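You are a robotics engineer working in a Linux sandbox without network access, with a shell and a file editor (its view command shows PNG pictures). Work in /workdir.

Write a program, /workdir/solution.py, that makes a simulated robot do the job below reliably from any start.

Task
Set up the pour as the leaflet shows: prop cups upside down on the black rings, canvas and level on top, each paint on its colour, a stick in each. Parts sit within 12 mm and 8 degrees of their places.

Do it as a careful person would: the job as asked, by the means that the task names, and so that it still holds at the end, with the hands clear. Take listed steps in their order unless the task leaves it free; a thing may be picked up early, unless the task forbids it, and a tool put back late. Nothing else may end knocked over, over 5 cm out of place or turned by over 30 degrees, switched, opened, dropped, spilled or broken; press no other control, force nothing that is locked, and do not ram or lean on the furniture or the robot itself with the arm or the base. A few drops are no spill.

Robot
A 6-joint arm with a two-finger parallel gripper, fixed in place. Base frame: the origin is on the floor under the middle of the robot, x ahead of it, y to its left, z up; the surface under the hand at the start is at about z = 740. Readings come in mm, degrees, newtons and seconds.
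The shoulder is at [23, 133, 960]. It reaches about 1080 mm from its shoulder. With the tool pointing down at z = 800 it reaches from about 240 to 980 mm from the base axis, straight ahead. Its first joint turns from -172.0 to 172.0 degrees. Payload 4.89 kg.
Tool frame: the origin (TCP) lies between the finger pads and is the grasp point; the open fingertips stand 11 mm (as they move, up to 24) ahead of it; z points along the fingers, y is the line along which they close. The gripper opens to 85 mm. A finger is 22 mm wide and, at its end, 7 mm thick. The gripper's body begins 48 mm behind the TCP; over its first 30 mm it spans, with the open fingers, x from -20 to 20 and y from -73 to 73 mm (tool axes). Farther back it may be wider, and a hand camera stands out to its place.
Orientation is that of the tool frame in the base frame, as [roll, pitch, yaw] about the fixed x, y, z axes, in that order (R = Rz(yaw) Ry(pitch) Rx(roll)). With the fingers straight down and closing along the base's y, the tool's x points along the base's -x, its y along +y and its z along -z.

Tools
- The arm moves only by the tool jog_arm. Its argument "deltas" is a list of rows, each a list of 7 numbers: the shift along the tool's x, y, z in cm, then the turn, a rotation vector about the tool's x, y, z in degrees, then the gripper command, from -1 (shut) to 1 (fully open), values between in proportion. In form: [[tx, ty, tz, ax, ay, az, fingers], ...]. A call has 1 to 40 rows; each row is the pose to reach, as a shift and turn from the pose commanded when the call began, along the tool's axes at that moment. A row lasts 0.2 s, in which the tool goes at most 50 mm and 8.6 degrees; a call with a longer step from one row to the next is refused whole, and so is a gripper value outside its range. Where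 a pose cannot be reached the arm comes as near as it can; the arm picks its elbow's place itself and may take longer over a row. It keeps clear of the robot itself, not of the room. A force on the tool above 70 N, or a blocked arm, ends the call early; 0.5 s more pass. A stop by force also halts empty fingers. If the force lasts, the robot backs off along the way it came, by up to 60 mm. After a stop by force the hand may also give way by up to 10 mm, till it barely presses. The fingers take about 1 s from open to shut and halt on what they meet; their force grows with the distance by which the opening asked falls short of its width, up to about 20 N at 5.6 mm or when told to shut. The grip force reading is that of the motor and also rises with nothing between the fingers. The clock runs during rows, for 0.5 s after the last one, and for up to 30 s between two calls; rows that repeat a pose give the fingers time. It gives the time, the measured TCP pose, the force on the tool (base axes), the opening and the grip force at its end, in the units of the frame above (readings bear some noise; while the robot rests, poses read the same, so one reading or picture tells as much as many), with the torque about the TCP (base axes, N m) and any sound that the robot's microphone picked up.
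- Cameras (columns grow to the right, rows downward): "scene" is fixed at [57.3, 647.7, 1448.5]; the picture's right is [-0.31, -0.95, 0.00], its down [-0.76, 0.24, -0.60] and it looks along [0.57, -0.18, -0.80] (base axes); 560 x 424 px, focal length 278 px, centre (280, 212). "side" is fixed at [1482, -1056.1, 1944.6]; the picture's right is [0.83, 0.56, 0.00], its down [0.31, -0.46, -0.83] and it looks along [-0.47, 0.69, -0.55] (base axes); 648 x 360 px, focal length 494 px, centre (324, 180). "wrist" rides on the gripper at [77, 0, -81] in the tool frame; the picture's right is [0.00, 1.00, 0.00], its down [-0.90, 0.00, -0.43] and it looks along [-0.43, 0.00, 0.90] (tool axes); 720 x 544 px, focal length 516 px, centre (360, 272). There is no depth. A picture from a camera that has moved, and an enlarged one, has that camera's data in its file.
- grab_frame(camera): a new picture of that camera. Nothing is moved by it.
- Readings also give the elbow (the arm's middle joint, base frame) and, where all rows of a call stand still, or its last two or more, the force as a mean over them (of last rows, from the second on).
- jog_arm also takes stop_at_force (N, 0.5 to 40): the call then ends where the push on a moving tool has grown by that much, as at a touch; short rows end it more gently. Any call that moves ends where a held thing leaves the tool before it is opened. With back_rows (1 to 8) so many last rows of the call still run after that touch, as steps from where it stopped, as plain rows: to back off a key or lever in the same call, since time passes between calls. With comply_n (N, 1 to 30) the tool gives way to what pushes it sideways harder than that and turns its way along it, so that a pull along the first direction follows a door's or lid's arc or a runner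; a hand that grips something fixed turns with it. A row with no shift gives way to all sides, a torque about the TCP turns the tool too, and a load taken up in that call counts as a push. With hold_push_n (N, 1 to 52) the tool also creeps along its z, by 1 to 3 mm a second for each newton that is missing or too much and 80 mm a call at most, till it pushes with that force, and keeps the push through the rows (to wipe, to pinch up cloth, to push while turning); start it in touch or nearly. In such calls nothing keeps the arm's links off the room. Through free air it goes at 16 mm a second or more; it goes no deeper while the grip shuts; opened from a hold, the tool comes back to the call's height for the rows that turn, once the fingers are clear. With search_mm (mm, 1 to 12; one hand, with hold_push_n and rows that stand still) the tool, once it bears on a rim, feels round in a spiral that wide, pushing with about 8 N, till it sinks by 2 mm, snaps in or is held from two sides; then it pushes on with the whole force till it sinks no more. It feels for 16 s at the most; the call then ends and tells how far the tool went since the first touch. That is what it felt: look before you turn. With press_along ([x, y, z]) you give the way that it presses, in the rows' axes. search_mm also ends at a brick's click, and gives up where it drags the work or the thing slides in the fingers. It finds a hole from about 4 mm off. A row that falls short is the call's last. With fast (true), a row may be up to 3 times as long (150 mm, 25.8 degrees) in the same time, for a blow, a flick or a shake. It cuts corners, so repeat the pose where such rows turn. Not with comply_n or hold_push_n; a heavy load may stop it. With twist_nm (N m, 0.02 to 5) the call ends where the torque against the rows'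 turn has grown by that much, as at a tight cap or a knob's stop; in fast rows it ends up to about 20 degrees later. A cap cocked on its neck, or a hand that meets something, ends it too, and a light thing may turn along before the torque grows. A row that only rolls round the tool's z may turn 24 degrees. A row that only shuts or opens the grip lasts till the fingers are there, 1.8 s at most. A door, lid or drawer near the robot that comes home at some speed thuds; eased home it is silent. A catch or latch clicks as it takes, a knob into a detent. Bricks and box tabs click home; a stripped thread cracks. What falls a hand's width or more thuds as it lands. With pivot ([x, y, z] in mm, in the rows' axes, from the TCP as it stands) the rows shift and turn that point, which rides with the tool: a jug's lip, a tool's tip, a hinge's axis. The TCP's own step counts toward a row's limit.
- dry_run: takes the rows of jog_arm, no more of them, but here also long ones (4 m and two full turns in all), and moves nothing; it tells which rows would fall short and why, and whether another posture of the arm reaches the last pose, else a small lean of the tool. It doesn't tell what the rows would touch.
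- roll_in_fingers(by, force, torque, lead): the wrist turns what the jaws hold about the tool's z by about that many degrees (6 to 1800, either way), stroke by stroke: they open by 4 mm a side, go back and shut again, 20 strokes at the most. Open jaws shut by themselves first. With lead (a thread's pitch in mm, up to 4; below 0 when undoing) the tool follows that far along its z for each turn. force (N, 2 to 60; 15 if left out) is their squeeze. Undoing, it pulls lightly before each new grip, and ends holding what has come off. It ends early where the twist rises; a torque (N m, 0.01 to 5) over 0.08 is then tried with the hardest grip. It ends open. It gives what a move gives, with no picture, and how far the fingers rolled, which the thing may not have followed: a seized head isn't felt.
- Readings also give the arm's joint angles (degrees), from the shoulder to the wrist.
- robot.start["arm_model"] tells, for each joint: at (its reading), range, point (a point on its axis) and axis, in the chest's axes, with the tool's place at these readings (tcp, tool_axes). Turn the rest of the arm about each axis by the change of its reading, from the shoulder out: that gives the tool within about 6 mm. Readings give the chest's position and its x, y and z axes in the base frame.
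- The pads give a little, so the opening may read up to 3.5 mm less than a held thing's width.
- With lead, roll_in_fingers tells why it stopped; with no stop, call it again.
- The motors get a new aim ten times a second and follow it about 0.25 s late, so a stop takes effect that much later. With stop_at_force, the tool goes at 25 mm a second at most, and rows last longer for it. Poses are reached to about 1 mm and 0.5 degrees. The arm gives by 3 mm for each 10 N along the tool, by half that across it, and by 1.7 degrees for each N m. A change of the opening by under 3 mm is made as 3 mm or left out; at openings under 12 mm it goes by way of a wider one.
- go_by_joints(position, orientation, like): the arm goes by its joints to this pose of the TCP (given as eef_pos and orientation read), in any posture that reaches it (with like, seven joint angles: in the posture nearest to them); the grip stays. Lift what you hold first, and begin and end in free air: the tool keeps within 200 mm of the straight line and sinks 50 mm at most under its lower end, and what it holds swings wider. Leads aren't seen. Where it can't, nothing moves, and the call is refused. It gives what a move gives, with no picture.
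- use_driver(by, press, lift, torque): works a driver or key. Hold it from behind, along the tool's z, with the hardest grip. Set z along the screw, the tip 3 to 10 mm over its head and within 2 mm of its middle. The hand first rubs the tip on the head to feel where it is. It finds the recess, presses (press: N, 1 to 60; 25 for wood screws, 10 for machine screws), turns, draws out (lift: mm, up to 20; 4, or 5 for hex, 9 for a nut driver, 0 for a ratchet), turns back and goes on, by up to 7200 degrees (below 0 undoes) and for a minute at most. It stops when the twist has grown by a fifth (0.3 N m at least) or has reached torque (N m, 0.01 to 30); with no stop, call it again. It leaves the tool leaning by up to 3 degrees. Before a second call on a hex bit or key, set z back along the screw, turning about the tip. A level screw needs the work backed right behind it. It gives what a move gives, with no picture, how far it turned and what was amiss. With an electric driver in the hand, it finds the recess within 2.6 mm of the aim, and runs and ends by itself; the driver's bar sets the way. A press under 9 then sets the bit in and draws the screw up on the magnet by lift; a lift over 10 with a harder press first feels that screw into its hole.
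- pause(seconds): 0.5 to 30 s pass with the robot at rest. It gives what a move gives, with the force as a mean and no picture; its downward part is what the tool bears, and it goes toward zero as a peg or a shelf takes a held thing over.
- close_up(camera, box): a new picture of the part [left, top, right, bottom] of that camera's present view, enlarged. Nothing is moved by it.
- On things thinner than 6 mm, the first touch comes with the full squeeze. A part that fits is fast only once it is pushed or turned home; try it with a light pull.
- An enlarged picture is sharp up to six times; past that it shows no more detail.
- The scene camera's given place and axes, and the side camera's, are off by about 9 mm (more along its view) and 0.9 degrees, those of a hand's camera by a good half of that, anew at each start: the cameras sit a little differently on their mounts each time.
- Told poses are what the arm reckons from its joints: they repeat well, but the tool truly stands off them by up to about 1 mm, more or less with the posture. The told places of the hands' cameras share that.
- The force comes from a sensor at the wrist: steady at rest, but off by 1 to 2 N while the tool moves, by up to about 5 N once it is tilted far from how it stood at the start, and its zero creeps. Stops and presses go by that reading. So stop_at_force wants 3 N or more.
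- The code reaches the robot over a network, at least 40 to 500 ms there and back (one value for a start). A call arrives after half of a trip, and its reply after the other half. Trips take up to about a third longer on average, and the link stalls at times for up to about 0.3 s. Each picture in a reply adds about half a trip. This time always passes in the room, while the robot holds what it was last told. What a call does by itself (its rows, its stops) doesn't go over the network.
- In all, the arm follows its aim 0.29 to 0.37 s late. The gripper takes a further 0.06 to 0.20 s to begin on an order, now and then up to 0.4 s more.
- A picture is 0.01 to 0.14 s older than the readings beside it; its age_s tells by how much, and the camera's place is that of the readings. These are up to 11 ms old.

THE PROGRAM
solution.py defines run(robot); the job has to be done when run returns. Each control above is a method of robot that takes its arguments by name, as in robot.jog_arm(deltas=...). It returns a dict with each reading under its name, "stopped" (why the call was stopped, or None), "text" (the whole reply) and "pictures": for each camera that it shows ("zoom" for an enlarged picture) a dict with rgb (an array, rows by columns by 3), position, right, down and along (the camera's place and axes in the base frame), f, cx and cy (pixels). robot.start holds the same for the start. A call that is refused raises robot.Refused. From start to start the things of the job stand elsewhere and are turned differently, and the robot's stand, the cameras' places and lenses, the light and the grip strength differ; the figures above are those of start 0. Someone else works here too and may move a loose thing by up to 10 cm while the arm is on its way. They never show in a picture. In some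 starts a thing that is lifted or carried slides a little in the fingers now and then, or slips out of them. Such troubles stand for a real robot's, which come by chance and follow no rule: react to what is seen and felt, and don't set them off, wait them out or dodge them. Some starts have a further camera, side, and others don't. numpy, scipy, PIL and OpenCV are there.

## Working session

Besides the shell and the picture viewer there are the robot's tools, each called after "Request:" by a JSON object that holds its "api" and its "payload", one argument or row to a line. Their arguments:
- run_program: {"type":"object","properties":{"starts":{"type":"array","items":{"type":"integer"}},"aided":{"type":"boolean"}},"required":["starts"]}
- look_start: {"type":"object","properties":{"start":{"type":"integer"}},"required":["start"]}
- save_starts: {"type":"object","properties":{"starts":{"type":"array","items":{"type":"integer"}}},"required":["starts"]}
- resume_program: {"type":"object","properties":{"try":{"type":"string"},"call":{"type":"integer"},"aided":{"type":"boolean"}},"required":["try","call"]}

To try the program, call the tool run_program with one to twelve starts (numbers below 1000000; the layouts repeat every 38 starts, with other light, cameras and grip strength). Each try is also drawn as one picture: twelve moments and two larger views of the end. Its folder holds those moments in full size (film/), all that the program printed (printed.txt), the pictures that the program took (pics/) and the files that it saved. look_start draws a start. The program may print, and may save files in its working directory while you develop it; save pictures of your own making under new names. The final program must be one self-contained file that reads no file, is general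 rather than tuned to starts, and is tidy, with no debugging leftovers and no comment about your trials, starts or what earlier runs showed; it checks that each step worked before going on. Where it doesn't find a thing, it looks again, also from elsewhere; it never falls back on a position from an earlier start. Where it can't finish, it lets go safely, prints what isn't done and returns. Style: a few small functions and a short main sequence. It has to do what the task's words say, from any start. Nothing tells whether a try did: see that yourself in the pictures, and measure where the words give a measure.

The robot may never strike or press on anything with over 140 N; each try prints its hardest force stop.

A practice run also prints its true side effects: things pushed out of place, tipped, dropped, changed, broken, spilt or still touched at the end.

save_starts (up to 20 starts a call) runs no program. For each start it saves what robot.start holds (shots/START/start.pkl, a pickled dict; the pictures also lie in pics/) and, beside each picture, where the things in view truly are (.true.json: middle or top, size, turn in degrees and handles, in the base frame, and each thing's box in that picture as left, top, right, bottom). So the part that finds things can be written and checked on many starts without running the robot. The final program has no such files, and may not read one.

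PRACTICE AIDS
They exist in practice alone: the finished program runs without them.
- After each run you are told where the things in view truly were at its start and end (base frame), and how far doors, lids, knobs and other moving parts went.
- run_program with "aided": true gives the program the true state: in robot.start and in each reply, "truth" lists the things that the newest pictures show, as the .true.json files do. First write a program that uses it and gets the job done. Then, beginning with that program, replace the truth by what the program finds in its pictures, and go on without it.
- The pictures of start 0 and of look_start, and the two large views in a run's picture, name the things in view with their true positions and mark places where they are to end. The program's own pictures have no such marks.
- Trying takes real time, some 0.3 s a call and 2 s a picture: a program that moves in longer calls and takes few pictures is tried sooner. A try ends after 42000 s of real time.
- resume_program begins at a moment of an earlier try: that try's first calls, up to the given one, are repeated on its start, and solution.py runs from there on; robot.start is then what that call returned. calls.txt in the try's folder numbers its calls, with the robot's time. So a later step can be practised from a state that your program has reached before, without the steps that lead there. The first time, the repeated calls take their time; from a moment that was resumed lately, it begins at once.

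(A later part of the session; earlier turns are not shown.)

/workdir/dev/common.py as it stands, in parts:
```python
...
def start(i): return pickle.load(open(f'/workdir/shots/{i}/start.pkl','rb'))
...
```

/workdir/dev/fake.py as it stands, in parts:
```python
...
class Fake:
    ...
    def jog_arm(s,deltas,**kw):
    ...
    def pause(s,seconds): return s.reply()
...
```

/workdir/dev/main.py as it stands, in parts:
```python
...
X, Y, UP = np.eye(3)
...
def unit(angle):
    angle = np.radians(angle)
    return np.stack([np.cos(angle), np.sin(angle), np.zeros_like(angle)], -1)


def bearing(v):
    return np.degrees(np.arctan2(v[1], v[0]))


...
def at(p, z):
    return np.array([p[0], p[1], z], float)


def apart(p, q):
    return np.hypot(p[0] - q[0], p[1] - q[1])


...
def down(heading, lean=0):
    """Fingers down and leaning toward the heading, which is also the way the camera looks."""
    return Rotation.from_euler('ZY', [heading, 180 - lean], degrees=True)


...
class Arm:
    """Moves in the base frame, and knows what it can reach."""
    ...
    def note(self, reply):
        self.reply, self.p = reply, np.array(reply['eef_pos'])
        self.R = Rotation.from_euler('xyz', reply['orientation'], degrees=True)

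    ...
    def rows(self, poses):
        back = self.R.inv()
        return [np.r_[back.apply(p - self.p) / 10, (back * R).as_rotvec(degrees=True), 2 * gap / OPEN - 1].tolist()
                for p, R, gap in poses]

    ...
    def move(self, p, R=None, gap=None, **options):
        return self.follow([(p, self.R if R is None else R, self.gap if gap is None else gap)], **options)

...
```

```bash
cd /workdir; cat > dev/gripx.py <<'E'

import json
def run(robot):
    arm=Arm(robot); g=np.random.default_rng(int(arm.p[0]*10)); F=open('log.txt','w',buffering=1)
    T=sorted((t for t in robot.start['truth'] if NAME in t['name']),key=lambda t:np.hypot(*t['centre'][:2]))[:3]
    n=0
    def where(c):
        return min((np.array(t['centre']) for t in robot.grab_frame(camera='wrist')['truth'] if NAME in t['name']),key=lambda q:apart(q,c))
    for t in T:
        c=np.array(t['centre']); h=bearing(c); R=down(h)
        arm.move(at(arm.p,950),gap=68); arm.move(at(c,950),R); arm.move(at(c,840)); c=where(c); cracked=False; k=0
        while n<N and not cracked:
            name=list(PLANS)[g.integers(len(PLANS))]; z,lean,seqs=PLANS[name]; n+=1; k+=1
            if k%12==0: arm.move(at(c,840),R); c=where(c)
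            Rl=down(h,lean); p=at(c,z-10)-Rl.apply(UP)*10+unit(h+90)*g.uniform(-1,1)
            arm.move(p,Rl,66,step=15); obs=[]; left=False
            for seq in seqs:
                r=robot.jog_arm(deltas=arm.rows([(arm.p,arm.R,x) for x in seq])); left|=bool(r['stopped']); cracked|=bool(r.get('heard'))
            obs.append((r['finger_gap'],r['grasp_force']))
            for _ in range(2):
                r=robot.pause(seconds=.5); obs.append((r['finger_gap'],r['grasp_force'])); cracked|=bool(r.get('heard'))
            print(json.dumps([name,left,cracked,obs]),file=F)
            arm.note(robot.jog_arm(deltas=arm.rows([(arm.p,arm.R,66)]))); arm.gap=66
        arm.move(at(arm.p,950),R)
        if n>=N: break
def rampto(x): return [np.linspace(x+12,x,25)]
E
cat > dev/gripsum.py <<'E'
import sys,glob,json,numpy as np
D={}
for f in sorted(sum([glob.glob('/workdir/runs/%s*/log.txt'%a) for a in sys.argv[1:]],[])):
    for l in open(f):
        n,left,cr,o=json.loads(l); D.setdefault(n,[]).append((left,cr,np.ptp(np.array(o)[:,0])>1,np.ptp(np.array(o)[1:,0])>1,*o[-1],np.array(o)[:,1].max()>8))
for n,v in sorted(D.items()):
    v=np.array(v,float); print('%-22s n %3d left %.2f unsteady %.2f late %.2f any %.2f hard %.2f cracks %d  gap %.1f force %.1f'%(n,len(v),v[:,0].mean(),v[:,2].mean(),v[:,3].mean(),v[:,[0,2]].max(1).mean(),v[:,6].mean(),v[:,1].sum(),*np.median(v[:,4:6],0)))
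E
(cat dev/main.py dev/gripx.py; cat <<'E'
NAME='prop'; N=200
PLANS={'779 ramp 44.5':(779,0,rampto(44.5)),'779 direct 44.5':(779,0,[[44.5]]),'779 ramp 43':(779,0,rampto(43)),'779 ramp 45.5':(779,0,rampto(45.5)),
 '772 ramp 46':(772,0,rampto(46)),'772 ramp 44.5':(772,0,rampto(44.5)),'772 direct 44.5':(772,0,[[44.5]]),'772 direct 46':(772,0,[[46]]),'786 ramp 42.5':(786,0,rampto(42.5)),'779 direct 43':(779,0,[[43]])}
E
) > solution.py; python -c "import solution"
```

```text
(no output)
```

Request:
{"api": "run_program", "payload": {
  "starts": [0,2,5,143],
  "aided": true
}}

```text
start 0: the program ran to its end; ended at 1822 s after 1037 calls; force stops 0; side effects: none; picture: runs/035_start0/film.png
truly, at the start (base frame, mm): marked pouring tray middle [480.0, 392.0, 746.0], turned -53.0 degrees; empty prop cup middle [352.0, 653.0, 768.0], turned -44.0 degrees; empty prop cup middle [269.0, 738.0, 768.0], turned -51.0 degrees; empty prop cup middle [441.0, 739.0, 768.0], turned -45.0 degrees; empty prop cup middle [407.0, 865.0, 768.0], turned -79.0 degrees; oblong blank canvas middle [248.0, 564.0, 788.0], turned -44.0 degrees; pocket level middle [652.0, 511.0, 754.0], turned 111.0 degrees; pink banded cup middle [930.0, 258.0, 768.0], turned -115.0 degrees; short stir stick middle [765.0, 282.0, 803.0], turned -45.0 degrees; blue banded cup middle [770.0, -38.0, 768.0], turned 178.0 degrees; short stir stick middle [793.0, 253.0, 803.0], turned -45.0 degrees; purple banded cup middle [849.0, 317.0, 768.0], turned -25.0 degrees; short stir stick middle [819.0, 227.0, 803.0], turned 135.0 degrees; teal banded cup middle [797.0, 124.0, 768.0], turned 148.0 degrees; short stir stick middle [847.0, 199.0, 803.0], turned 135.0 degrees; stick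 holder middle [806.0, 240.0, 758.0], turned -45.0 degrees
truly, at the end (base frame, mm): marked pouring tray middle [480.0, 392.0, 746.0], turned -53.0 degrees; empty prop cup middle [345.0, 646.0, 768.0], turned -41.0 degrees; empty prop cup middle [269.0, 738.0, 768.0], turned -51.0 degrees; empty prop cup middle [441.0, 739.0, 768.0], turned -45.0 degrees; empty prop cup middle [407.0, 865.0, 768.0], turned -79.0 degrees; oblong blank canvas middle [248.0, 564.0, 788.0], turned -44.0 degrees; pocket level middle [652.0, 511.0, 754.0], turned 111.0 degrees; pink banded cup middle [930.0, 258.0, 768.0], turned -115.0 degrees; blue banded cup middle [770.0, -38.0, 768.0], turned 178.0 degrees; purple banded cup middle [849.0, 317.0, 768.0], turned -25.0 degrees; teal banded cup middle [797.0, 124.0, 768.0], turned 148.0 degrees; leaflet middle [774.0, 626.0, 873.0], turned -52.0 degrees

start 2: the program ran to its end; ended at 637 s after 358 calls; force stops 0; side effects: pour prop1 broken; pour prop2 broken; pour prop4 broken; picture: runs/035_start2/film.png
truly, at the start (base frame, mm): marked pouring tray middle [464.0, 410.0, 746.0], turned -45.0 degrees; empty prop cup middle [476.0, 652.0, 768.0], turned -39.0 degrees; empty prop cup middle [268.0, 715.0, 768.0], turned -43.0 degrees; empty prop cup middle [432.0, 753.0, 768.0], turned -33.0 degrees; empty prop cup middle [338.0, 660.0, 768.0], turned -61.0 degrees; oblong blank canvas middle [209.0, 566.0, 788.0], turned -62.0 degrees; pocket level middle [627.0, 519.0, 754.0], turned -79.0 degrees; pink banded cup middle [714.0, 155.0, 768.0], turned 111.0 degrees; short stir stick middle [799.0, 284.0, 803.0], turned -46.0 degrees; blue banded cup middle [579.0, 114.0, 768.0], turned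 -109.0 degrees; short stir stick middle [827.0, 255.0, 803.0], turned -46.0 degrees; purple banded cup middle [764.0, 391.0, 768.0], turned -52.0 degrees; short stir stick middle [853.0, 229.0, 803.0], turned 134.0 degrees; teal banded cup middle [926.0, 358.0, 768.0], turned 16.0 degrees; short stir stick middle [880.0, 200.0, 803.0], turned 134.0 degrees; canvas rest block middle [209.0, 566.0, 760.0], turned -62.0 degrees
truly, at the end (base frame, mm): marked pouring tray middle [464.0, 410.0, 746.0], turned -45.0 degrees; empty prop cup middle [476.0, 652.0, 768.0], turned -41.0 degrees; empty prop cup middle [266.0, 714.0, 768.0], turned -34.0 degrees; empty prop cup middle [432.0, 753.0, 768.0], turned -33.0 degrees; empty prop cup middle [339.0, 659.0, 768.0], turned -66.0 degrees; oblong blank canvas middle [209.0, 566.0, 788.0], turned -62.0 degrees; pocket level middle [627.0, 519.0, 754.0], turned -79.0 degrees; pink banded cup middle [714.0, 155.0, 768.0], turned 111.0 degrees; blue banded cup middle [579.0, 114.0, 768.0], turned -109.0 degrees; purple banded cup middle [764.0, 391.0, 768.0], turned -52.0 degrees; teal banded cup middle [926.0, 358.0, 768.0], turned 16.0 degrees; leaflet middle [790.0, 619.0, 873.0], turned -42.0 degrees; canvas rest block middle [209.0, 566.0, 760.0], turned -62.0 degrees

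start 5: the program ran to its end; ended at 2094 s after 1037 calls; force stops 0; side effects: none; picture: runs/035_start5/film.png
truly, at the start (base frame, mm): marked pouring tray middle [430.0, 435.0, 746.0], turned -45.0 degrees; empty prop cup middle [439.0, 716.0, 768.0], turned -77.0 degrees; empty prop cup middle [270.0, 734.0, 768.0], turned -79.0 degrees; empty prop cup middle [359.0, 765.0, 768.0], turned -53.0 degrees; empty prop cup middle [386.0, 864.0, 768.0], turned -21.0 degrees; oblong blank canvas middle [189.0, 594.0, 788.0], turned -42.0 degrees; pocket level middle [617.0, 529.0, 754.0], turned 72.0 degrees; pink banded cup middle [670.0, 97.0, 768.0], turned 122.0 degrees; short stir stick middle [745.0, 261.0, 803.0], turned -39.0 degrees; blue banded cup middle [591.0, 160.0, 768.0], turned 164.0 degrees; short stir stick middle [776.0, 236.0, 803.0], turned -39.0 degrees; purple banded cup middle [698.0, 189.0, 768.0], turned -120.0 degrees; short stir stick middle [804.0, 213.0, 803.0], turned 141.0 degrees; teal banded cup middle [775.0, 57.0, 768.0], turned 148.0 degrees; short stir stick middle [835.0, 187.0, 803.0], turned 141.0 degrees; stick holder middle [790.0, 224.0, 758.0], turned -39.0 degrees
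truly, at the end (base frame, mm): marked pouring tray middle [430.0, 435.0, 746.0], turned -45.0 degrees; empty prop cup middle [439.0, 716.0, 768.0], turned -77.0 degrees; empty prop cup middle [271.0, 736.0, 768.0], turned -84.0 degrees; empty prop cup middle [359.0, 765.0, 768.0], turned -53.0 degrees; empty prop cup middle [386.0, 864.0, 768.0], turned -21.0 degrees; oblong blank canvas middle [189.0, 594.0, 788.0], turned -42.0 degrees; pocket level middle [617.0, 529.0, 754.0], turned 72.0 degrees; pink banded cup middle [670.0, 97.0, 768.0], turned 122.0 degrees; blue banded cup middle [591.0, 160.0, 768.0], turned 164.0 degrees; purple banded cup middle [698.0, 189.0, 768.0], turned -120.0 degrees; teal banded cup middle [775.0, 57.0, 768.0], turned 148.0 degrees; canvas rest block middle [189.0, 594.0, 760.0], turned -42.0 degrees; leaflet middle [683.0, 751.0, 873.0], turned -46.0 degrees

start 143: the program ran to its end; ended at 1983 s after 1037 calls; force stops 0; side effects: none; picture: runs/035_start143/film.png
truly, at the start (base frame, mm): marked pouring tray middle [438.0, 445.0, 746.0], turned -36.0 degrees; empty prop cup middle [311.0, 704.0, 768.0], turned -49.0 degrees; empty prop cup middle [221.0, 789.0, 768.0], turned -37.0 degrees; empty prop cup middle [378.0, 770.0, 768.0], turned -51.0 degrees; empty prop cup middle [265.0, 858.0, 768.0], turned -62.0 degrees; oblong blank canvas middle [187.0, 612.0, 788.0], turned -33.0 degrees; pocket level middle [870.0, 359.0, 754.0], turned 4.0 degrees; pink banded cup middle [681.0, 39.0, 768.0], turned 134.0 degrees; short stir stick middle [670.0, 277.0, 803.0], turned -50.0 degrees; blue banded cup middle [642.0, 123.0, 768.0], turned -96.0 degrees; short stir stick middle [695.0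, 247.0, 803.0], turned -50.0 degrees; purple banded cup middle [772.0, 293.0, 768.0], turned 63.0 degrees; teal banded cup middle [790.0, 35.0, 768.0], turned -35.0 degrees
truly, at the end (base frame, mm): marked pouring tray middle [438.0, 445.0, 746.0], turned -36.0 degrees; empty prop cup middle [313.0, 706.0, 768.0], turned -37.0 degrees; empty prop cup middle [221.0, 789.0, 768.0], turned -37.0 degrees; empty prop cup middle [378.0, 770.0, 768.0], turned -51.0 degrees; empty prop cup middle [265.0, 858.0, 768.0], turned -62.0 degrees; oblong blank canvas middle [187.0, 612.0, 788.0], turned -33.0 degrees; pocket level middle [870.0, 359.0, 754.0], turned 4.0 degrees; pink banded cup middle [681.0, 39.0, 768.0], turned 134.0 degrees; blue banded cup middle [642.0, 123.0, 768.0], turned -96.0 degrees; purple banded cup middle [772.0, 293.0, 768.0], turned 63.0 degrees; teal banded cup middle [790.0, 35.0, 768.0], turned -35.0 degrees; leaflet middle [685.0, 733.0, 873.0], turned -37.0 degrees
```

```bash
cd /workdir; python dev/gripsum.py 035; for s in 0 2 5 143; do echo $s; python dev/gripsum.py 035_start$s | cut -c1-95; done
```

```text
772 direct 44.5        n  60 left 0.18 unsteady 0.15 late 0.05 any 0.23 hard 0.03 cracks 0  gap 45.2 force 2.1
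772 direct 46          n  68 left 0.29 unsteady 0.12 late 0.07 any 0.31 hard 0.01 cracks 0  gap 46.5 force 2.0
772 ramp 44.5          n  60 left 0.37 unsteady 0.25 late 0.05 any 0.42 hard 0.03 cracks 1  gap 44.9 force 2.1
772 ramp 46            n  56 left 0.34 unsteady 0.14 late 0.05 any 0.34 hard 0.04 cracks 0  gap 46.5 force 2.0
779 direct 43          n  73 left 0.27 unsteady 0.29 late 0.11 any 0.37 hard 0.11 cracks 1  gap 43.5 force 2.1
779 direct 44.5        n  70 left 0.14 unsteady 0.07 late 0.03 any 0.14 hard 0.04 cracks 0  gap 45.2 force 1.9
779 ramp 43            n  68 left 0.38 unsteady 0.25 late 0.07 any 0.41 hard 0.03 cracks 0  gap 43.5 force 2.1
779 ramp 44.5          n  75 left 0.21 unsteady 0.12 late 0.05 any 0.23 hard 0.01 cracks 0  gap 45.2 force 1.7
779 ramp 45.5          n  67 left 0.13 unsteady 0.06 late 0.01 any 0.13 hard 0.01 cracks 0  gap 45.9 force 1.1
786 ramp 42.5          n  70 left 0.26 unsteady 0.16 late 0.09 any 0.26 hard 0.01 cracks 1  gap 43.1 force 1.9
0
772 direct 44.5        n  18 left 0.39 unsteady 0.44 late 0.17 any 0.56 hard 0.11 cracks 0  gap
772 direct 46          n  22 left 0.32 unsteady 0.09 late 0.05 any 0.36 hard 0.05 cracks 0  gap
772 ramp 44.5          n  19 left 0.32 unsteady 0.32 late 0.11 any 0.37 hard 0.05 cracks 0  gap
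772 ramp 46            n  17 left 0.29 unsteady 0.18 late 0.00 any 0.29 hard 0.00 cracks 0  gap
779 direct 43          n  28 left 0.39 unsteady 0.57 late 0.29 any 0.61 hard 0.21 cracks 0  gap
779 direct 44.5        n  21 left 0.14 unsteady 0.10 late 0.05 any 0.14 hard 0.05 cracks 0  gap
779 ramp 43            n  21 left 0.38 unsteady 0.29 late 0.10 any 0.38 hard 0.00 cracks 0  gap
779 ramp 44.5          n  21 left 0.33 unsteady 0.29 late 0.14 any 0.33 hard 0.00 cracks 0  gap
779 ramp 45.5          n  17 left 0.35 unsteady 0.12 late 0.00 any 0.35 hard 0.06 cracks 0  gap
786 ramp 42.5          n  16 left 0.50 unsteady 0.38 late 0.19 any 0.50 hard 0.06 cracks 0  gap
2
772 direct 44.5        n   6 left 0.00 unsteady 0.00 late 0.00 any 0.00 hard 0.00 cracks 0  gap
772 direct 46          n   5 left 0.00 unsteady 0.00 late 0.00 any 0.00 hard 0.00 cracks 0  gap
772 ramp 44.5          n   6 left 0.67 unsteady 0.00 late 0.00 any 0.67 hard 0.00 cracks 1  gap
772 ramp 46            n   7 left 0.14 unsteady 0.00 late 0.00 any 0.14 hard 0.00 cracks 0  gap
779 direct 43          n   8 left 0.25 unsteady 0.12 late 0.00 any 0.25 hard 0.12 cracks 1  gap
779 direct 44.5        n   9 left 0.22 unsteady 0.22 late 0.11 any 0.22 hard 0.22 cracks 0  gap
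779 ramp 43            n   3 left 0.33 unsteady 0.00 late 0.00 any 0.33 hard 0.00 cracks 0  gap
779 ramp 44.5          n   7 left 0.14 unsteady 0.14 late 0.00 any 0.14 hard 0.14 cracks 0  gap
779 ramp 45.5          n   6 left 0.50 unsteady 0.33 late 0.17 any 0.50 hard 0.00 cracks 0  gap
786 ramp 42.5          n  10 left 0.10 unsteady 0.00 late 0.00 any 0.10 hard 0.00 cracks 1  gap
5
772 direct 44.5        n  18 left 0.00 unsteady 0.00 late 0.00 any 0.00 hard 0.00 cracks 0  gap
772 direct 46          n  21 left 0.14 unsteady 0.10 late 0.00 any 0.14 hard 0.00 cracks 0  gap
772 ramp 44.5          n   9 left 0.44 unsteady 0.22 late 0.00 any 0.44 hard 0.00 cracks 0  gap
772 ramp 46            n  19 left 0.42 unsteady 0.05 late 0.00 any 0.42 hard 0.00 cracks 0  gap
779 direct 43          n  18 left 0.22 unsteady 0.17 late 0.00 any 0.28 hard 0.06 cracks 0  gap
779 direct 44.5        n  25 left 0.16 unsteady 0.04 late 0.00 any 0.16 hard 0.00 cracks 0  gap
779 ramp 43            n  22 left 0.27 unsteady 0.14 late 0.05 any 0.32 hard 0.00 cracks 0  gap
779 ramp 44.5          n  25 left 0.20 unsteady 0.08 late 0.04 any 0.24 hard 0.00 cracks 0  gap
779 ramp 45.5          n  17 left 0.00 unsteady 0.00 late 0.00 any 0.00 hard 0.00 cracks 0  gap
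786 ramp 42.5          n  26 left 0.27 unsteady 0.15 late 0.08 any 0.27 hard 0.00 cracks 0  gap
143
772 direct 44.5        n  18 left 0.22 unsteady 0.06 late 0.00 any 0.22 hard 0.00 cracks 0  gap
772 direct 46          n  20 left 0.50 unsteady 0.20 late 0.20 any 0.50 hard 0.00 cracks 0  gap
772 ramp 44.5          n  26 left 0.31 unsteady 0.27 late 0.04 any 0.38 hard 0.04 cracks 0  gap
772 ramp 46            n  13 left 0.38 unsteady 0.31 late 0.23 any 0.38 hard 0.15 cracks 0  gap
779 direct 43          n  19 left 0.16 unsteady 0.05 late 0.00 any 0.16 hard 0.00 cracks 0  gap
779 direct 44.5        n  15 left 0.07 unsteady 0.00 late 0.00 any 0.07 hard 0.00 cracks 0  gap
779 ramp 43            n  22 left 0.50 unsteady 0.36 late 0.09 any 0.55 hard 0.09 cracks 0  gap
779 ramp 44.5          n  22 left 0.14 unsteady 0.00 late 0.00 any 0.14 hard 0.00 cracks 0  gap
779 ramp 45.5          n  27 left 0.00 unsteady 0.00 late 0.00 any 0.00 hard 0.00 cracks 0  gap
786 ramp 42.5          n  18 left 0.11 unsteady 0.06 late 0.06 any 0.11 hard 0.00 cracks 0  gap
```

```bash
cd /workdir; python - <<'E'
import glob,re
S={}
for f in glob.glob('runs/0[23]*/log.txt'):
    t=open(f).read(); m=re.findall(r'g1[678]\.\d/(\d\d\.\d)',t)
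    if m: S[int(f.split('start')[1].split('/')[0])]=max(map(float,m))
print(sorted(S.items(),key=lambda x:-x[1]))
E
sed -i 's/\[:3\]$/[:4]/; s/c=np.array(t\[.centre.\]); h=bearing(c); R=down(h)/c=np.array(t["centre"]); h=bearing(c); R=down(h)\n        if np.hypot(*c[:2])>965: break/' dev/gripx.py; grep -n "965" -B2 -A2 dev/gripx.py
```

```text
[(110, 45.3), (122, 45.2), (2, 44.2), (130, 44.2), (139, 44.1), (121, 43.9), (147, 43.9), (104, 42.6), (149, 42.5), (153, 42.4), (136, 41.5), (124, 41.2), (146, 41.2), (101, 39.3), (120, 38.2), (107, 37.6), (152, 37.3), (111, 35.5), (100, 35.2), (131, 35.1), (4, 34.3), (125, 33.5), (154, 33.3), (141, 33.0), (140, 33.0), (144, 32.4), (114, 31.6), (145, 31.4), (5, 31.1), (105, 31.1), (142, 30.7), (132, 30.3), (116, 30.2), (134, 29.7), (143, 29.6), (150, 29.4), (106, 29.4), (112, 29.2), (133, 29.2), (123, 28.6), (151, 28.4), (135, 28.2), (117, 27.5), (148, 25.4), (138, 25.2), (113, 24.3), (102, 23.6), (118, 23.5), (1, 23.3), (109, 22.1), (137, 22.1), (115, 21.5), (128, 21.4), (108, 21.1), (119, 20.3), (103, 20.3), (0, 20.1)]
9-    for t in T:
10-        c=np.array(t["centre"]); h=bearing(c); R=down(h)
11:        if np.hypot(*c[:2])>965: break
12-        arm.move(at(arm.p,950),gap=68); arm.move(at(c,950),R); arm.move(at(c,840)); c=where(c); cracked=False; k=0
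13-        while n<N and not cracked:
```

```bash
cd /workdir; (cat dev/main.py dev/gripx.py; cat <<'E'
NAME='prop'; N=240
PLANS={'779 ramp 44.5':(779,0,rampto(44.5)),'779 direct 44.5':(779,0,[[44.5]]),'779 direct 45.5':(779,0,[[45.5]]),'779 ramp 45.5':(779,0,rampto(45.5)),
 '768 direct 48':(768,0,[[48]]),'768 direct 49':(768,0,[[49]]),'786 direct 43.5':(786,0,[[43.5]]),'779 two 45':(779,0,[[48],[45]]),'779 lean16 direct 45.5':(779,16,[[45.5]])}
E
) > solution.py; python -c "import solution"
```

```text
(no output)
```

Request:
{"api": "run_program", "payload": {
  "starts": [110,122,2,130,139,121],
  "aided": true
}}

```text
start 110: the program ran to its end; ended at 2170 s after 1280 calls; force stops 0; side effects: none; picture: runs/036_start110/film.png
truly, at the start (base frame, mm): marked pouring tray middle [485.0, 518.0, 746.0], turned -46.0 degrees; empty prop cup middle [512.0, 791.0, 768.0], turned -46.0 degrees; empty prop cup middle [281.0, 870.0, 768.0], turned -52.0 degrees; empty prop cup middle [588.0, 820.0, 768.0], turned -44.0 degrees; empty prop cup middle [413.0, 826.0, 768.0], turned -44.0 degrees; oblong blank canvas middle [235.0, 681.0, 788.0], turned -67.0 degrees; pocket level middle [643.0, 629.0, 754.0], turned -149.0 degrees; pink banded cup middle [645.0, 248.0, 768.0], turned -67.0 degrees; blue banded cup middle [874.0, 463.0, 768.0], turned 140.0 degrees; purple banded cup middle [881.0, 345.0, 768.0], turned -63.0 degrees; teal banded cup middle [747.0, 116.0, 768.0], turned -167.0 degrees; canvas rest block middle [235.0, 681.0, 760.0], turned -67.0 degrees
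truly, at the end (base frame, mm): marked pouring tray middle [485.0, 518.0, 746.0], turned -46.0 degrees; empty prop cup middle [512.0, 791.0, 768.0], turned -46.0 degrees; empty prop cup middle [283.0, 878.0, 768.0], turned -56.0 degrees; empty prop cup middle [588.0, 820.0, 768.0], turned -44.0 degrees; empty prop cup middle [413.0, 826.0, 768.0], turned -44.0 degrees; oblong blank canvas middle [235.0, 681.0, 788.0], turned -67.0 degrees; pocket level middle [643.0, 629.0, 754.0], turned -149.0 degrees; pink banded cup middle [645.0, 248.0, 768.0], turned -67.0 degrees; blue banded cup middle [874.0, 463.0, 768.0], turned 140.0 degrees; purple banded cup middle [881.0, 345.0, 768.0], turned -63.0 degrees; teal banded cup middle [747.0, 116.0, 768.0], turned -167.0 degrees; canvas rest block middle [235.0, 681.0, 760.0], turned -67.0 degrees

start 122: the program ran to its end; ended at 1860 s after 1275 calls; force stops 0; side effects: none; picture: runs/036_start122/film.png
truly, at the start (base frame, mm): marked pouring tray middle [379.0, 406.0, 746.0], turned -49.0 degrees; empty prop cup middle [244.0, 689.0, 768.0], turned -63.0 degrees; empty prop cup middle [152.0, 770.0, 768.0], turned -48.0 degrees; empty prop cup middle [360.0, 738.0, 768.0], turned -43.0 degrees; empty prop cup middle [295.0, 816.0, 768.0], turned -75.0 degrees; oblong blank canvas middle [128.0, 575.0, 788.0], turned -68.0 degrees; pocket level middle [456.0, 650.0, 754.0], turned -22.0 degrees; pink banded cup middle [672.0, 243.0, 768.0], turned 108.0 degrees; short stir stick middle [663.0, 421.0, 803.0], turned -37.0 degrees; blue banded cup middle [596.0, 131.0, 768.0], turned -1.0 degrees; short stir stick middle [695.0, 397.0, 803.0], turned -37.0 degrees; purple banded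 cup middle [799.0, 269.0, 768.0], turned 26.0 degrees; short stir stick middle [724.0, 375.0, 803.0], turned 143.0 degrees; teal banded cup middle [790.0, 143.0, 768.0], turned 153.0 degrees; short stir stick middle [756.0, 351.0, 803.0], turned 143.0 degrees; canvas rest block middle [128.0, 575.0, 760.0], turned -68.0 degrees
truly, at the end (base frame, mm): marked pouring tray middle [379.0, 406.0, 746.0], turned -49.0 degrees; empty prop cup middle [262.0, 691.0, 768.0], turned -58.0 degrees; empty prop cup middle [152.0, 770.0, 768.0], turned -48.0 degrees; empty prop cup middle [360.0, 738.0, 768.0], turned -43.0 degrees; empty prop cup middle [295.0, 816.0, 768.0], turned -75.0 degrees; oblong blank canvas middle [128.0, 575.0, 788.0], turned -68.0 degrees; pocket level middle [456.0, 650.0, 754.0], turned -22.0 degrees; pink banded cup middle [672.0, 243.0, 768.0], turned 108.0 degrees; short stir stick middle [663.0, 421.0, 803.0], turned -37.0 degrees; blue banded cup middle [596.0, 131.0, 768.0], turned -1.0 degrees; short stir stick middle [695.0, 397.0, 803.0], turned -37.0 degrees; purple banded cup middle [799.0, 269.0, 768.0], turned 26.0 degrees; short stir stick middle [724.0, 375.0, 803.0], turned 143.0 degrees; teal banded cup middle [790.0, 143.0, 768.0], turned 153.0 degrees; short stir stick middle [756.0, 351.0, 803.0], turned 143.0 degrees; canvas rest block middle [128.0, 575.0, 760.0], turned -68.0 degrees

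start 2: the program ran to its end; ended at 1850 s after 1270 calls; force stops 0; side effects: none; picture: runs/036_start2/film.png
truly, at the start (base frame, mm): marked pouring tray middle [464.0, 410.0, 746.0], turned -45.0 degrees; empty prop cup middle [476.0, 652.0, 768.0], turned -39.0 degrees; empty prop cup middle [268.0, 715.0, 768.0], turned -43.0 degrees; empty prop cup middle [432.0, 753.0, 768.0], turned -33.0 degrees; empty prop cup middle [338.0, 660.0, 768.0], turned -61.0 degrees; oblong blank canvas middle [209.0, 566.0, 788.0], turned -62.0 degrees; pocket level middle [627.0, 519.0, 754.0], turned -79.0 degrees; pink banded cup middle [714.0, 155.0, 768.0], turned 111.0 degrees; short stir stick middle [799.0, 284.0, 803.0], turned -46.0 degrees; blue banded cup middle [579.0, 114.0, 768.0], turned -109.0 degrees; short stir stick middle [827.0, 255.0, 803.0], turned -46.0 degrees; purple banded cup middle [764.0, 391.0, 768.0], turned -52.0 degrees; short stir stick middle [853.0, 229.0, 803.0], turned 134.0 degrees; teal banded cup middle [926.0, 358.0, 768.0], turned 16.0 degrees; short stir stick middle [880.0, 200.0, 803.0], turned 134.0 degrees; canvas rest block middle [209.0, 566.0, 760.0], turned -62.0 degrees
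truly, at the end (base frame, mm): marked pouring tray middle [464.0, 410.0, 746.0], turned -45.0 degrees; empty prop cup middle [476.0, 652.0, 768.0], turned -39.0 degrees; empty prop cup middle [268.0, 715.0, 768.0], turned -43.0 degrees; empty prop cup middle [432.0, 753.0, 768.0], turned -33.0 degrees; empty prop cup middle [338.0, 663.0, 768.0], turned -65.0 degrees; oblong blank canvas middle [209.0, 566.0, 788.0], turned -62.0 degrees; pocket level middle [627.0, 519.0, 754.0], turned -79.0 degrees; pink banded cup middle [714.0, 155.0, 768.0], turned 111.0 degrees; short stir stick middle [799.0, 284.0, 803.0], turned -46.0 degrees; blue banded cup middle [579.0, 114.0, 768.0], turned -109.0 degrees; short stir stick middle [827.0, 255.0, 803.0], turned -46.0 degrees; purple banded cup middle [764.0, 391.0, 768.0], turned -52.0 degrees; short stir stick middle [853.0, 229.0, 803.0], turned 134.0 degrees; teal banded cup middle [926.0, 358.0, 768.0], turned 16.0 degrees; short stir stick middle [880.0, 200.0, 803.0], turned 134.0 degrees; canvas rest block middle [209.0, 566.0, 760.0], turned -62.0 degrees

start 130: the program ran to its end; ended at 1776 s after 1274 calls; force stops 0; side effects: none; picture: runs/036_start130/film.png
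truly, at the start (base frame, mm): marked pouring tray middle [362.0, 437.0, 746.0], turned -38.0 degrees; empty prop cup middle [239.0, 696.0, 768.0], turned -42.0 degrees; empty prop cup middle [160.0, 774.0, 768.0], turned -48.0 degrees; empty prop cup middle [303.0, 776.0, 768.0], turned -39.0 degrees; empty prop cup middle [217.0, 869.0, 768.0], turned -17.0 degrees; oblong blank canvas middle [52.0, 663.0, 788.0], turned -61.0 degrees; pocket level middle [727.0, 431.0, 754.0], turned 110.0 degrees; pink banded cup middle [862.0, 198.0, 768.0], turned -109.0 degrees; blue banded cup middle [705.0, 30.0, 768.0], turned -157.0 degrees; purple banded cup middle [561.0, 184.0, 768.0], turned -71.0 degrees; teal banded cup middle [666.0, 233.0, 768.0], turned -156.0 degrees
truly, at the end (base frame, mm): marked pouring tray middle [362.0, 437.0, 746.0], turned -38.0 degrees; empty prop cup middle [246.0, 701.0, 768.0], turned -32.0 degrees; empty prop cup middle [160.0, 774.0, 768.0], turned -48.0 degrees; empty prop cup middle [303.0, 776.0, 768.0], turned -39.0 degrees; empty prop cup middle [217.0, 869.0, 768.0], turned -17.0 degrees; oblong blank canvas middle [52.0, 663.0, 788.0], turned -61.0 degrees; pocket level middle [727.0, 431.0, 754.0], turned 110.0 degrees; pink banded cup middle [862.0, 198.0, 768.0], turned -109.0 degrees; blue banded cup middle [705.0, 30.0, 768.0], turned -157.0 degrees; purple banded cup middle [561.0, 184.0, 768.0], turned -71.0 degrees; teal banded cup middle [666.0, 233.0, 768.0], turned -156.0 degrees; canvas rest block middle [52.0, 663.0, 760.0], turned -61.0 degrees; leaflet middle [618.0, 729.0, 873.0], turned -40.0 degrees

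start 139: the program crashed; ended at 1771 s after 1080 calls; force stops 0; side effects: none; picture: runs/036_start139/film.png
truly, at the start (base frame, mm): marked pouring tray middle [409.0, 458.0, 746.0], turned -38.0 degrees; empty prop cup middle [233.0, 696.0, 768.0], turned -51.0 degrees; empty prop cup middle [169.0, 753.0, 768.0], turned -57.0 degrees; empty prop cup middle [278.0, 771.0, 768.0], turned -28.0 degrees; empty prop cup middle [218.0, 864.0, 768.0], turned -46.0 degrees; oblong blank canvas middle [122.0, 589.0, 788.0], turned -52.0 degrees; pocket level middle [769.0, 444.0, 754.0], turned -113.0 degrees; pink banded cup middle [508.0, 120.0, 768.0], turned -46.0 degrees; short stir stick middle [650.0, 302.0, 803.0], turned -45.0 degrees; blue banded cup middle [641.0, 123.0, 768.0], turned -98.0 degrees; short stir stick middle [678.0, 273.0, 803.0], turned -45.0 degrees; purple banded cup middle [785.0, 317.0, 768.0], turned -42.0 degrees; short stir stick middle [704.0, 247.0, 803.0], turned 135.0 degrees; teal banded cup middle [803.0, 110.0, 768.0], turned -103.0 degrees; short stir stick middle [732.0, 219.0, 803.0], turned 135.0 degrees; canvas rest block middle [122.0, 589.0, 760.0], turned -52.0 degrees
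truly, at the end (base frame, mm): 
Traceback (most recent call last):
  File "solution.py", line 1045, in run
    if k%12==0: arm.move(at(c,840),R); c=where(c)
                                         ~~~~~^^^
  File "solution.py", line 1038, in where
    return min((np.array(t['centre']) for t in robot.grab_frame(camera='wrist')['truth'] if NAME in t['name']),key=lambda q:apart(q,c))
ValueError: min() iterable argument is empty

start 121: the program ran to its end; ended at 2032 s after 1272 calls; force stops 0; side effects: none; picture: runs/036_start121/film.png
truly, at the start (base frame, mm): marked pouring tray middle [566.0, 506.0, 746.0], turned -47.0 degrees; empty prop cup middle [402.0, 716.0, 768.0], turned -57.0 degrees; empty prop cup middle [333.0, 781.0, 768.0], turned -48.0 degrees; empty prop cup middle [473.0, 820.0, 768.0], turned -18.0 degrees; empty prop cup middle [392.0, 891.0, 768.0], turned -35.0 degrees; oblong blank canvas middle [261.0, 658.0, 788.0], turned -35.0 degrees; pocket level middle [641.0, 661.0, 754.0], turned 128.0 degrees; pink banded cup middle [782.0, 124.0, 768.0], turned -1.0 degrees; blue banded cup middle [899.0, 90.0, 768.0], turned 14.0 degrees; purple banded cup middle [692.0, 222.0, 768.0], turned 120.0 degrees; teal banded cup middle [977.0, 370.0, 768.0], turned -49.0 degrees; canvas rest block middle [261.0, 658.0, 760.0], turned -35.0 degrees
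truly, at the end (base frame, mm): marked pouring tray middle [566.0, 506.0, 746.0], turned -47.0 degrees; empty prop cup middle [405.0, 716.0, 768.0], turned -67.0 degrees; empty prop cup middle [333.0, 781.0, 768.0], turned -48.0 degrees; empty prop cup middle [473.0, 820.0, 768.0], turned -18.0 degrees; empty prop cup middle [392.0, 891.0, 768.0], turned -35.0 degrees; oblong blank canvas middle [261.0, 658.0, 788.0], turned -35.0 degrees; pocket level middle [641.0, 661.0, 754.0], turned 128.0 degrees; pink banded cup middle [782.0, 124.0, 768.0], turned -1.0 degrees; blue banded cup middle [899.0, 90.0, 768.0], turned 14.0 degrees; purple banded cup middle [692.0, 222.0, 768.0], turned 120.0 degrees; teal banded cup middle [977.0, 370.0, 768.0], turned -49.0 degrees; canvas rest block middle [261.0, 658.0, 760.0], turned -35.0 degrees
```

```bash
cd /workdir; python dev/gripsum.py 036; grep -h ", true, \[\[" runs/036*/log.txt; wc -l runs/036*/log.txt
```

```text
768 direct 48          n 168 left 0.19 unsteady 0.04 late 0.01 any 0.20 hard 0.01 cracks 0  gap 48.4 force 1.8
768 direct 49          n 134 left 0.01 unsteady 0.00 late 0.00 any 0.01 hard 0.00 cracks 0  gap 49.6 force 1.6
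779 direct 44.5        n 151 left 0.29 unsteady 0.07 late 0.01 any 0.30 hard 0.01 cracks 0  gap 45.1 force 1.9
779 direct 45.5        n 149 left 0.12 unsteady 0.05 late 0.01 any 0.13 hard 0.03 cracks 0  gap 46.0 force 1.6
779 lean16 direct 45.5 n 142 left 0.28 unsteady 0.04 late 0.00 any 0.28 hard 0.01 cracks 0  gap 46.0 force 1.6
779 ramp 44.5          n 154 left 0.13 unsteady 0.01 late 0.00 any 0.13 hard 0.00 cracks 0  gap 45.2 force 1.9
779 ramp 45.5          n 180 left 0.05 unsteady 0.01 late 0.00 any 0.05 hard 0.00 cracks 0  gap 46.0 force 1.5
779 two 45             n 173 left 0.20 unsteady 0.02 late 0.00 any 0.20 hard 0.00 cracks 0  gap 45.6 force 1.8
786 direct 43.5        n 152 left 0.11 unsteady 0.01 late 0.01 any 0.12 hard 0.00 cracks 0  gap 44.0 force 1.6
   240 runs/036_start110/log.txt
   240 runs/036_start121/log.txt
   240 runs/036_start122/log.txt
   240 runs/036_start130/log.txt
   203 runs/036_start139/log.txt
   240 runs/036_start2/log.txt
  1403 total
```

```bash
cd /workdir; sed -i 's/^def run(robot):/def trial(robot,arm,F,NAME,N,PLANS):/; s/    arm=Arm(robot); g=np.random.default_rng(int(arm.p\[0\]\*10)); F=open(.log.txt.,.w.,buffering=1)/    g=np.random.default_rng(int(arm.p[0]*10))/; s/key=lambda q:apart(q,c))$/key=lambda q:apart(q,c),default=c)/' dev/gripx.py; (cat dev/main.py dev/gripx.py; cat <<'E'
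def run(robot):
    arm=Arm(robot); F=open('log.txt','w',buffering=1)
    trial(robot,arm,F,'prop',120,{'prop L%d ramp %.1f'%(l,x):(779,l,rampto(x)) for l,xs in ((0,(45,45.5,46)),(32,(44.5,45.5,46.5))) for x in xs})
    trial(robot,arm,F,'banded',150,{'paint L%d ramp %.1f'%(l,x):(790,l,rampto(x)) for l,xs in ((0,(47.5,48.5,49.5,50.5)),(32,(47.5,48.5,49.5))) for x in xs})
E
) > solution.py; python -c "import solution"; sed -n 1,12p dev/gripx.py; sed -i "s/gap %.1f force %.1f'%(\(.*\)))$/gap %.1f force %.1f low %.1f'%(\1,np.percentile(v[:,5],3)))/" dev/gripsum.py; python dev/gripsum.py 036 | head -2
```

```text
import json
def trial(robot,arm,F,NAME,N,PLANS):
    g=np.random.default_rng(int(arm.p[0]*10))
    T=sorted((t for t in robot.start['truth'] if NAME in t['name']),key=lambda t:np.hypot(*t['centre'][:2]))[:4]
    n=0
    def where(c):
        return min((np.array(t['centre']) for t in robot.grab_frame(camera='wrist')['truth'] if NAME in t['name']),key=lambda q:apart(q,c),default=c)
    for t in T:
        c=np.array(t["centre"]); h=bearing(c); R=down(h)
        if np.hypot(*c[:2])>965: break
        arm.move(at(arm.p,950),gap=68); arm.move(at(c,950),R); arm.move(at(c,840)); c=where(c); cracked=False; k=0
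768 direct 48          n 168 left 0.19 unsteady 0.04 late 0.01 any 0.20 hard 0.01 cracks 0  gap 48.4 force 1.8 low 1.0
768 direct 49          n 134 left 0.01 unsteady 0.00 late 0.00 any 0.01 hard 0.00 cracks 0  gap 49.6 force 1.6 low 0.0
```

Request:
{"api": "run_program", "payload": {
  "starts": [0,103,2,122],
  "aided": true
}}

```text
start 0: the program ran to its end; ended at 3135 s after 1404 calls; force stops 0; side effects: none; picture: runs/037_start0/film.png
truly, at the start (base frame, mm): marked pouring tray middle [480.0, 392.0, 746.0], turned -53.0 degrees; empty prop cup middle [352.0, 653.0, 768.0], turned -44.0 degrees; empty prop cup middle [269.0, 738.0, 768.0], turned -51.0 degrees; empty prop cup middle [441.0, 739.0, 768.0], turned -45.0 degrees; empty prop cup middle [407.0, 865.0, 768.0], turned -79.0 degrees; oblong blank canvas middle [248.0, 564.0, 788.0], turned -44.0 degrees; pocket level middle [652.0, 511.0, 754.0], turned 111.0 degrees; pink banded cup middle [930.0, 258.0, 768.0], turned -115.0 degrees; short stir stick middle [765.0, 282.0, 803.0], turned -45.0 degrees; blue banded cup middle [770.0, -38.0, 768.0], turned 178.0 degrees; short stir stick middle [793.0, 253.0, 803.0], turned -45.0 degrees; purple banded cup middle [849.0, 317.0, 768.0], turned -25.0 degrees; short stir stick middle [819.0, 227.0, 803.0], turned 135.0 degrees; teal banded cup middle [797.0, 124.0, 768.0], turned 148.0 degrees; short stir stick middle [847.0, 199.0, 803.0], turned 135.0 degrees; stick holder middle [806.0, 240.0, 758.0], turned -45.0 degrees
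truly, at the end (base frame, mm): marked pouring tray middle [480.0, 392.0, 746.0], turned -53.0 degrees; empty prop cup middle [374.0, 689.0, 768.0], turned -41.0 degrees; empty prop cup middle [269.0, 738.0, 768.0], turned -51.0 degrees; empty prop cup middle [441.0, 739.0, 768.0], turned -45.0 degrees; empty prop cup middle [407.0, 865.0, 768.0], turned -79.0 degrees; oblong blank canvas middle [248.0, 564.0, 788.0], turned -44.0 degrees; pocket level middle [652.0, 511.0, 754.0], turned 111.0 degrees; pink banded cup middle [930.0, 258.0, 768.0], turned -115.0 degrees; blue banded cup middle [805.0, -36.0, 768.0], turned 177.0 degrees; purple banded cup middle [849.0, 317.0, 768.0], turned -25.0 degrees; teal banded cup middle [797.0, 124.0, 768.0], turned 148.0 degrees; stick holder middle [806.0, 240.0, 758.0], turned -45.0 degrees

start 103: the program ran to its end; ended at 3741 s after 1404 calls; force stops 0; side effects: none; picture: runs/037_start103/film.png
truly, at the start (base frame, mm): marked pouring tray middle [552.0, 418.0, 746.0], turned -40.0 degrees; empty prop cup middle [409.0, 653.0, 768.0], turned -56.0 degrees; empty prop cup middle [338.0, 742.0, 768.0], turned -42.0 degrees; empty prop cup middle [479.0, 747.0, 768.0], turned -72.0 degrees; empty prop cup middle [583.0, 802.0, 768.0], turned -39.0 degrees; oblong blank canvas middle [278.0, 579.0, 788.0], turned -58.0 degrees; pocket level middle [574.0, 696.0, 754.0], turned -42.0 degrees; pink banded cup middle [740.0, 62.0, 768.0], turned 164.0 degrees; short stir stick middle [911.0, 306.0, 803.0], turned -70.0 degrees; blue banded cup middle [677.0, 160.0, 768.0], turned -59.0 degrees; short stir stick middle [924.0, 269.0, 803.0], turned -70.0 degrees; purple banded cup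 middle [855.0, 32.0, 768.0], turned 7.0 degrees; short stir stick middle [937.0, 234.0, 803.0], turned 110.0 degrees; teal banded cup middle [783.0, 235.0, 768.0], turned -69.0 degrees; short stir stick middle [950.0, 197.0, 803.0], turned 110.0 degrees
truly, at the end (base frame, mm): marked pouring tray middle [552.0, 418.0, 746.0], turned -40.0 degrees; empty prop cup middle [424.0, 672.0, 768.0], turned -45.0 degrees; empty prop cup middle [338.0, 742.0, 768.0], turned -42.0 degrees; empty prop cup middle [479.0, 747.0, 768.0], turned -72.0 degrees; empty prop cup middle [583.0, 802.0, 768.0], turned -39.0 degrees; oblong blank canvas middle [278.0, 579.0, 788.0], turned -58.0 degrees; pocket level middle [574.0, 696.0, 754.0], turned -42.0 degrees; pink banded cup middle [740.0, 62.0, 768.0], turned 164.0 degrees; short stir stick middle [911.0, 306.0, 803.0], turned -70.0 degrees; blue banded cup middle [689.0, 163.0, 768.0], turned -64.0 degrees; short stir stick middle [924.0, 269.0, 803.0], turned -70.0 degrees; purple banded cup middle [855.0, 32.0, 768.0], turned 7.0 degrees; short stir stick middle [937.0, 234.0, 803.0], turned 110.0 degrees; teal banded cup middle [783.0, 235.0, 768.0], turned -69.0 degrees; short stir stick middle [950.0, 197.0, 803.0], turned 110.0 degrees; stick holder middle [930.0, 252.0, 758.0], turned -70.0 degrees

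start 2: the program ran to its end; ended at 3072 s after 1409 calls; force stops 0; side effects: pour cup blue broken; picture: runs/037_start2/film.png
truly, at the start (base frame, mm): marked pouring tray middle [464.0, 410.0, 746.0], turned -45.0 degrees; empty prop cup middle [476.0, 652.0, 768.0], turned -39.0 degrees; empty prop cup middle [268.0, 715.0, 768.0], turned -43.0 degrees; empty prop cup middle [432.0, 753.0, 768.0], turned -33.0 degrees; empty prop cup middle [338.0, 660.0, 768.0], turned -61.0 degrees; oblong blank canvas middle [209.0, 566.0, 788.0], turned -62.0 degrees; pocket level middle [627.0, 519.0, 754.0], turned -79.0 degrees; pink banded cup middle [714.0, 155.0, 768.0], turned 111.0 degrees; short stir stick middle [799.0, 284.0, 803.0], turned -46.0 degrees; blue banded cup middle [579.0, 114.0, 768.0], turned -109.0 degrees; short stir stick middle [827.0, 255.0, 803.0], turned -46.0 degrees; purple banded cup middle [764.0, 391.0, 768.0], turned -52.0 degrees; short stir stick middle [853.0, 229.0, 803.0], turned 134.0 degrees; teal banded cup middle [926.0, 358.0, 768.0], turned 16.0 degrees; short stir stick middle [880.0, 200.0, 803.0], turned 134.0 degrees; canvas rest block middle [209.0, 566.0, 760.0], turned -62.0 degrees
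truly, at the end (base frame, mm): marked pouring tray middle [464.0, 410.0, 746.0], turned -45.0 degrees; empty prop cup middle [476.0, 652.0, 768.0], turned -39.0 degrees; empty prop cup middle [268.0, 715.0, 768.0], turned -43.0 degrees; empty prop cup middle [432.0, 753.0, 768.0], turned -33.0 degrees; empty prop cup middle [346.0, 676.0, 768.0], turned -66.0 degrees; oblong blank canvas middle [209.0, 566.0, 788.0], turned -62.0 degrees; pocket level middle [627.0, 519.0, 754.0], turned -79.0 degrees; pink banded cup middle [721.0, 153.0, 768.0], turned 115.0 degrees; short stir stick middle [799.0, 284.0, 803.0], turned -46.0 degrees; blue banded cup middle [586.0, 113.0, 768.0], turned -117.0 degrees; short stir stick middle [827.0, 255.0, 803.0], turned -46.0 degrees; purple banded cup middle [764.0, 391.0, 768.0], turned -52.0 degrees; short stir stick middle [853.0, 229.0, 803.0], turned 134.0 degrees; teal banded cup middle [926.0, 358.0, 768.0], turned 16.0 degrees; short stir stick middle [880.0, 200.0, 803.0], turned 134.0 degrees; stick holder middle [840.0, 242.0, 758.0], turned -46.0 degrees

start 122: the program ran to its end; ended at 3090 s after 1404 calls; force stops 0; side effects: none; picture: runs/037_start122/film.png
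truly, at the start (base frame, mm): marked pouring tray middle [379.0, 406.0, 746.0], turned -49.0 degrees; empty prop cup middle [244.0, 689.0, 768.0], turned -63.0 degrees; empty prop cup middle [152.0, 770.0, 768.0], turned -48.0 degrees; empty prop cup middle [360.0, 738.0, 768.0], turned -43.0 degrees; empty prop cup middle [295.0, 816.0, 768.0], turned -75.0 degrees; oblong blank canvas middle [128.0, 575.0, 788.0], turned -68.0 degrees; pocket level middle [456.0, 650.0, 754.0], turned -22.0 degrees; pink banded cup middle [672.0, 243.0, 768.0], turned 108.0 degrees; short stir stick middle [663.0, 421.0, 803.0], turned -37.0 degrees; blue banded cup middle [596.0, 131.0, 768.0], turned -1.0 degrees; short stir stick middle [695.0, 397.0, 803.0], turned -37.0 degrees; purple banded cup middle [799.0, 269.0, 768.0], turned 26.0 degrees; short stir stick middle [724.0, 375.0, 803.0], turned 143.0 degrees; teal banded cup middle [790.0, 143.0, 768.0], turned 153.0 degrees; short stir stick middle [756.0, 351.0, 803.0], turned 143.0 degrees; canvas rest block middle [128.0, 575.0, 760.0], turned -68.0 degrees
truly, at the end (base frame, mm): marked pouring tray middle [379.0, 406.0, 746.0], turned -49.0 degrees; empty prop cup middle [259.0, 700.0, 768.0], turned -59.0 degrees; empty prop cup middle [152.0, 770.0, 768.0], turned -48.0 degrees; empty prop cup middle [360.0, 738.0, 768.0], turned -43.0 degrees; empty prop cup middle [295.0, 816.0, 768.0], turned -75.0 degrees; oblong blank canvas middle [128.0, 575.0, 788.0], turned -68.0 degrees; pocket level middle [456.0, 650.0, 754.0], turned -22.0 degrees; pink banded cup middle [672.0, 243.0, 768.0], turned 108.0 degrees; blue banded cup middle [607.0, 129.0, 768.0], turned -13.0 degrees; purple banded cup middle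 [799.0, 269.0, 768.0], turned 26.0 degrees; short stir stick middle [724.0, 375.0, 803.0], turned 143.0 degrees; teal banded cup middle [790.0, 143.0, 768.0], turned 153.0 degrees; short stir stick middle [756.0, 351.0, 803.0], turned 143.0 degrees; stick holder middle [709.0, 386.0, 758.0], turned -37.0 degrees
```

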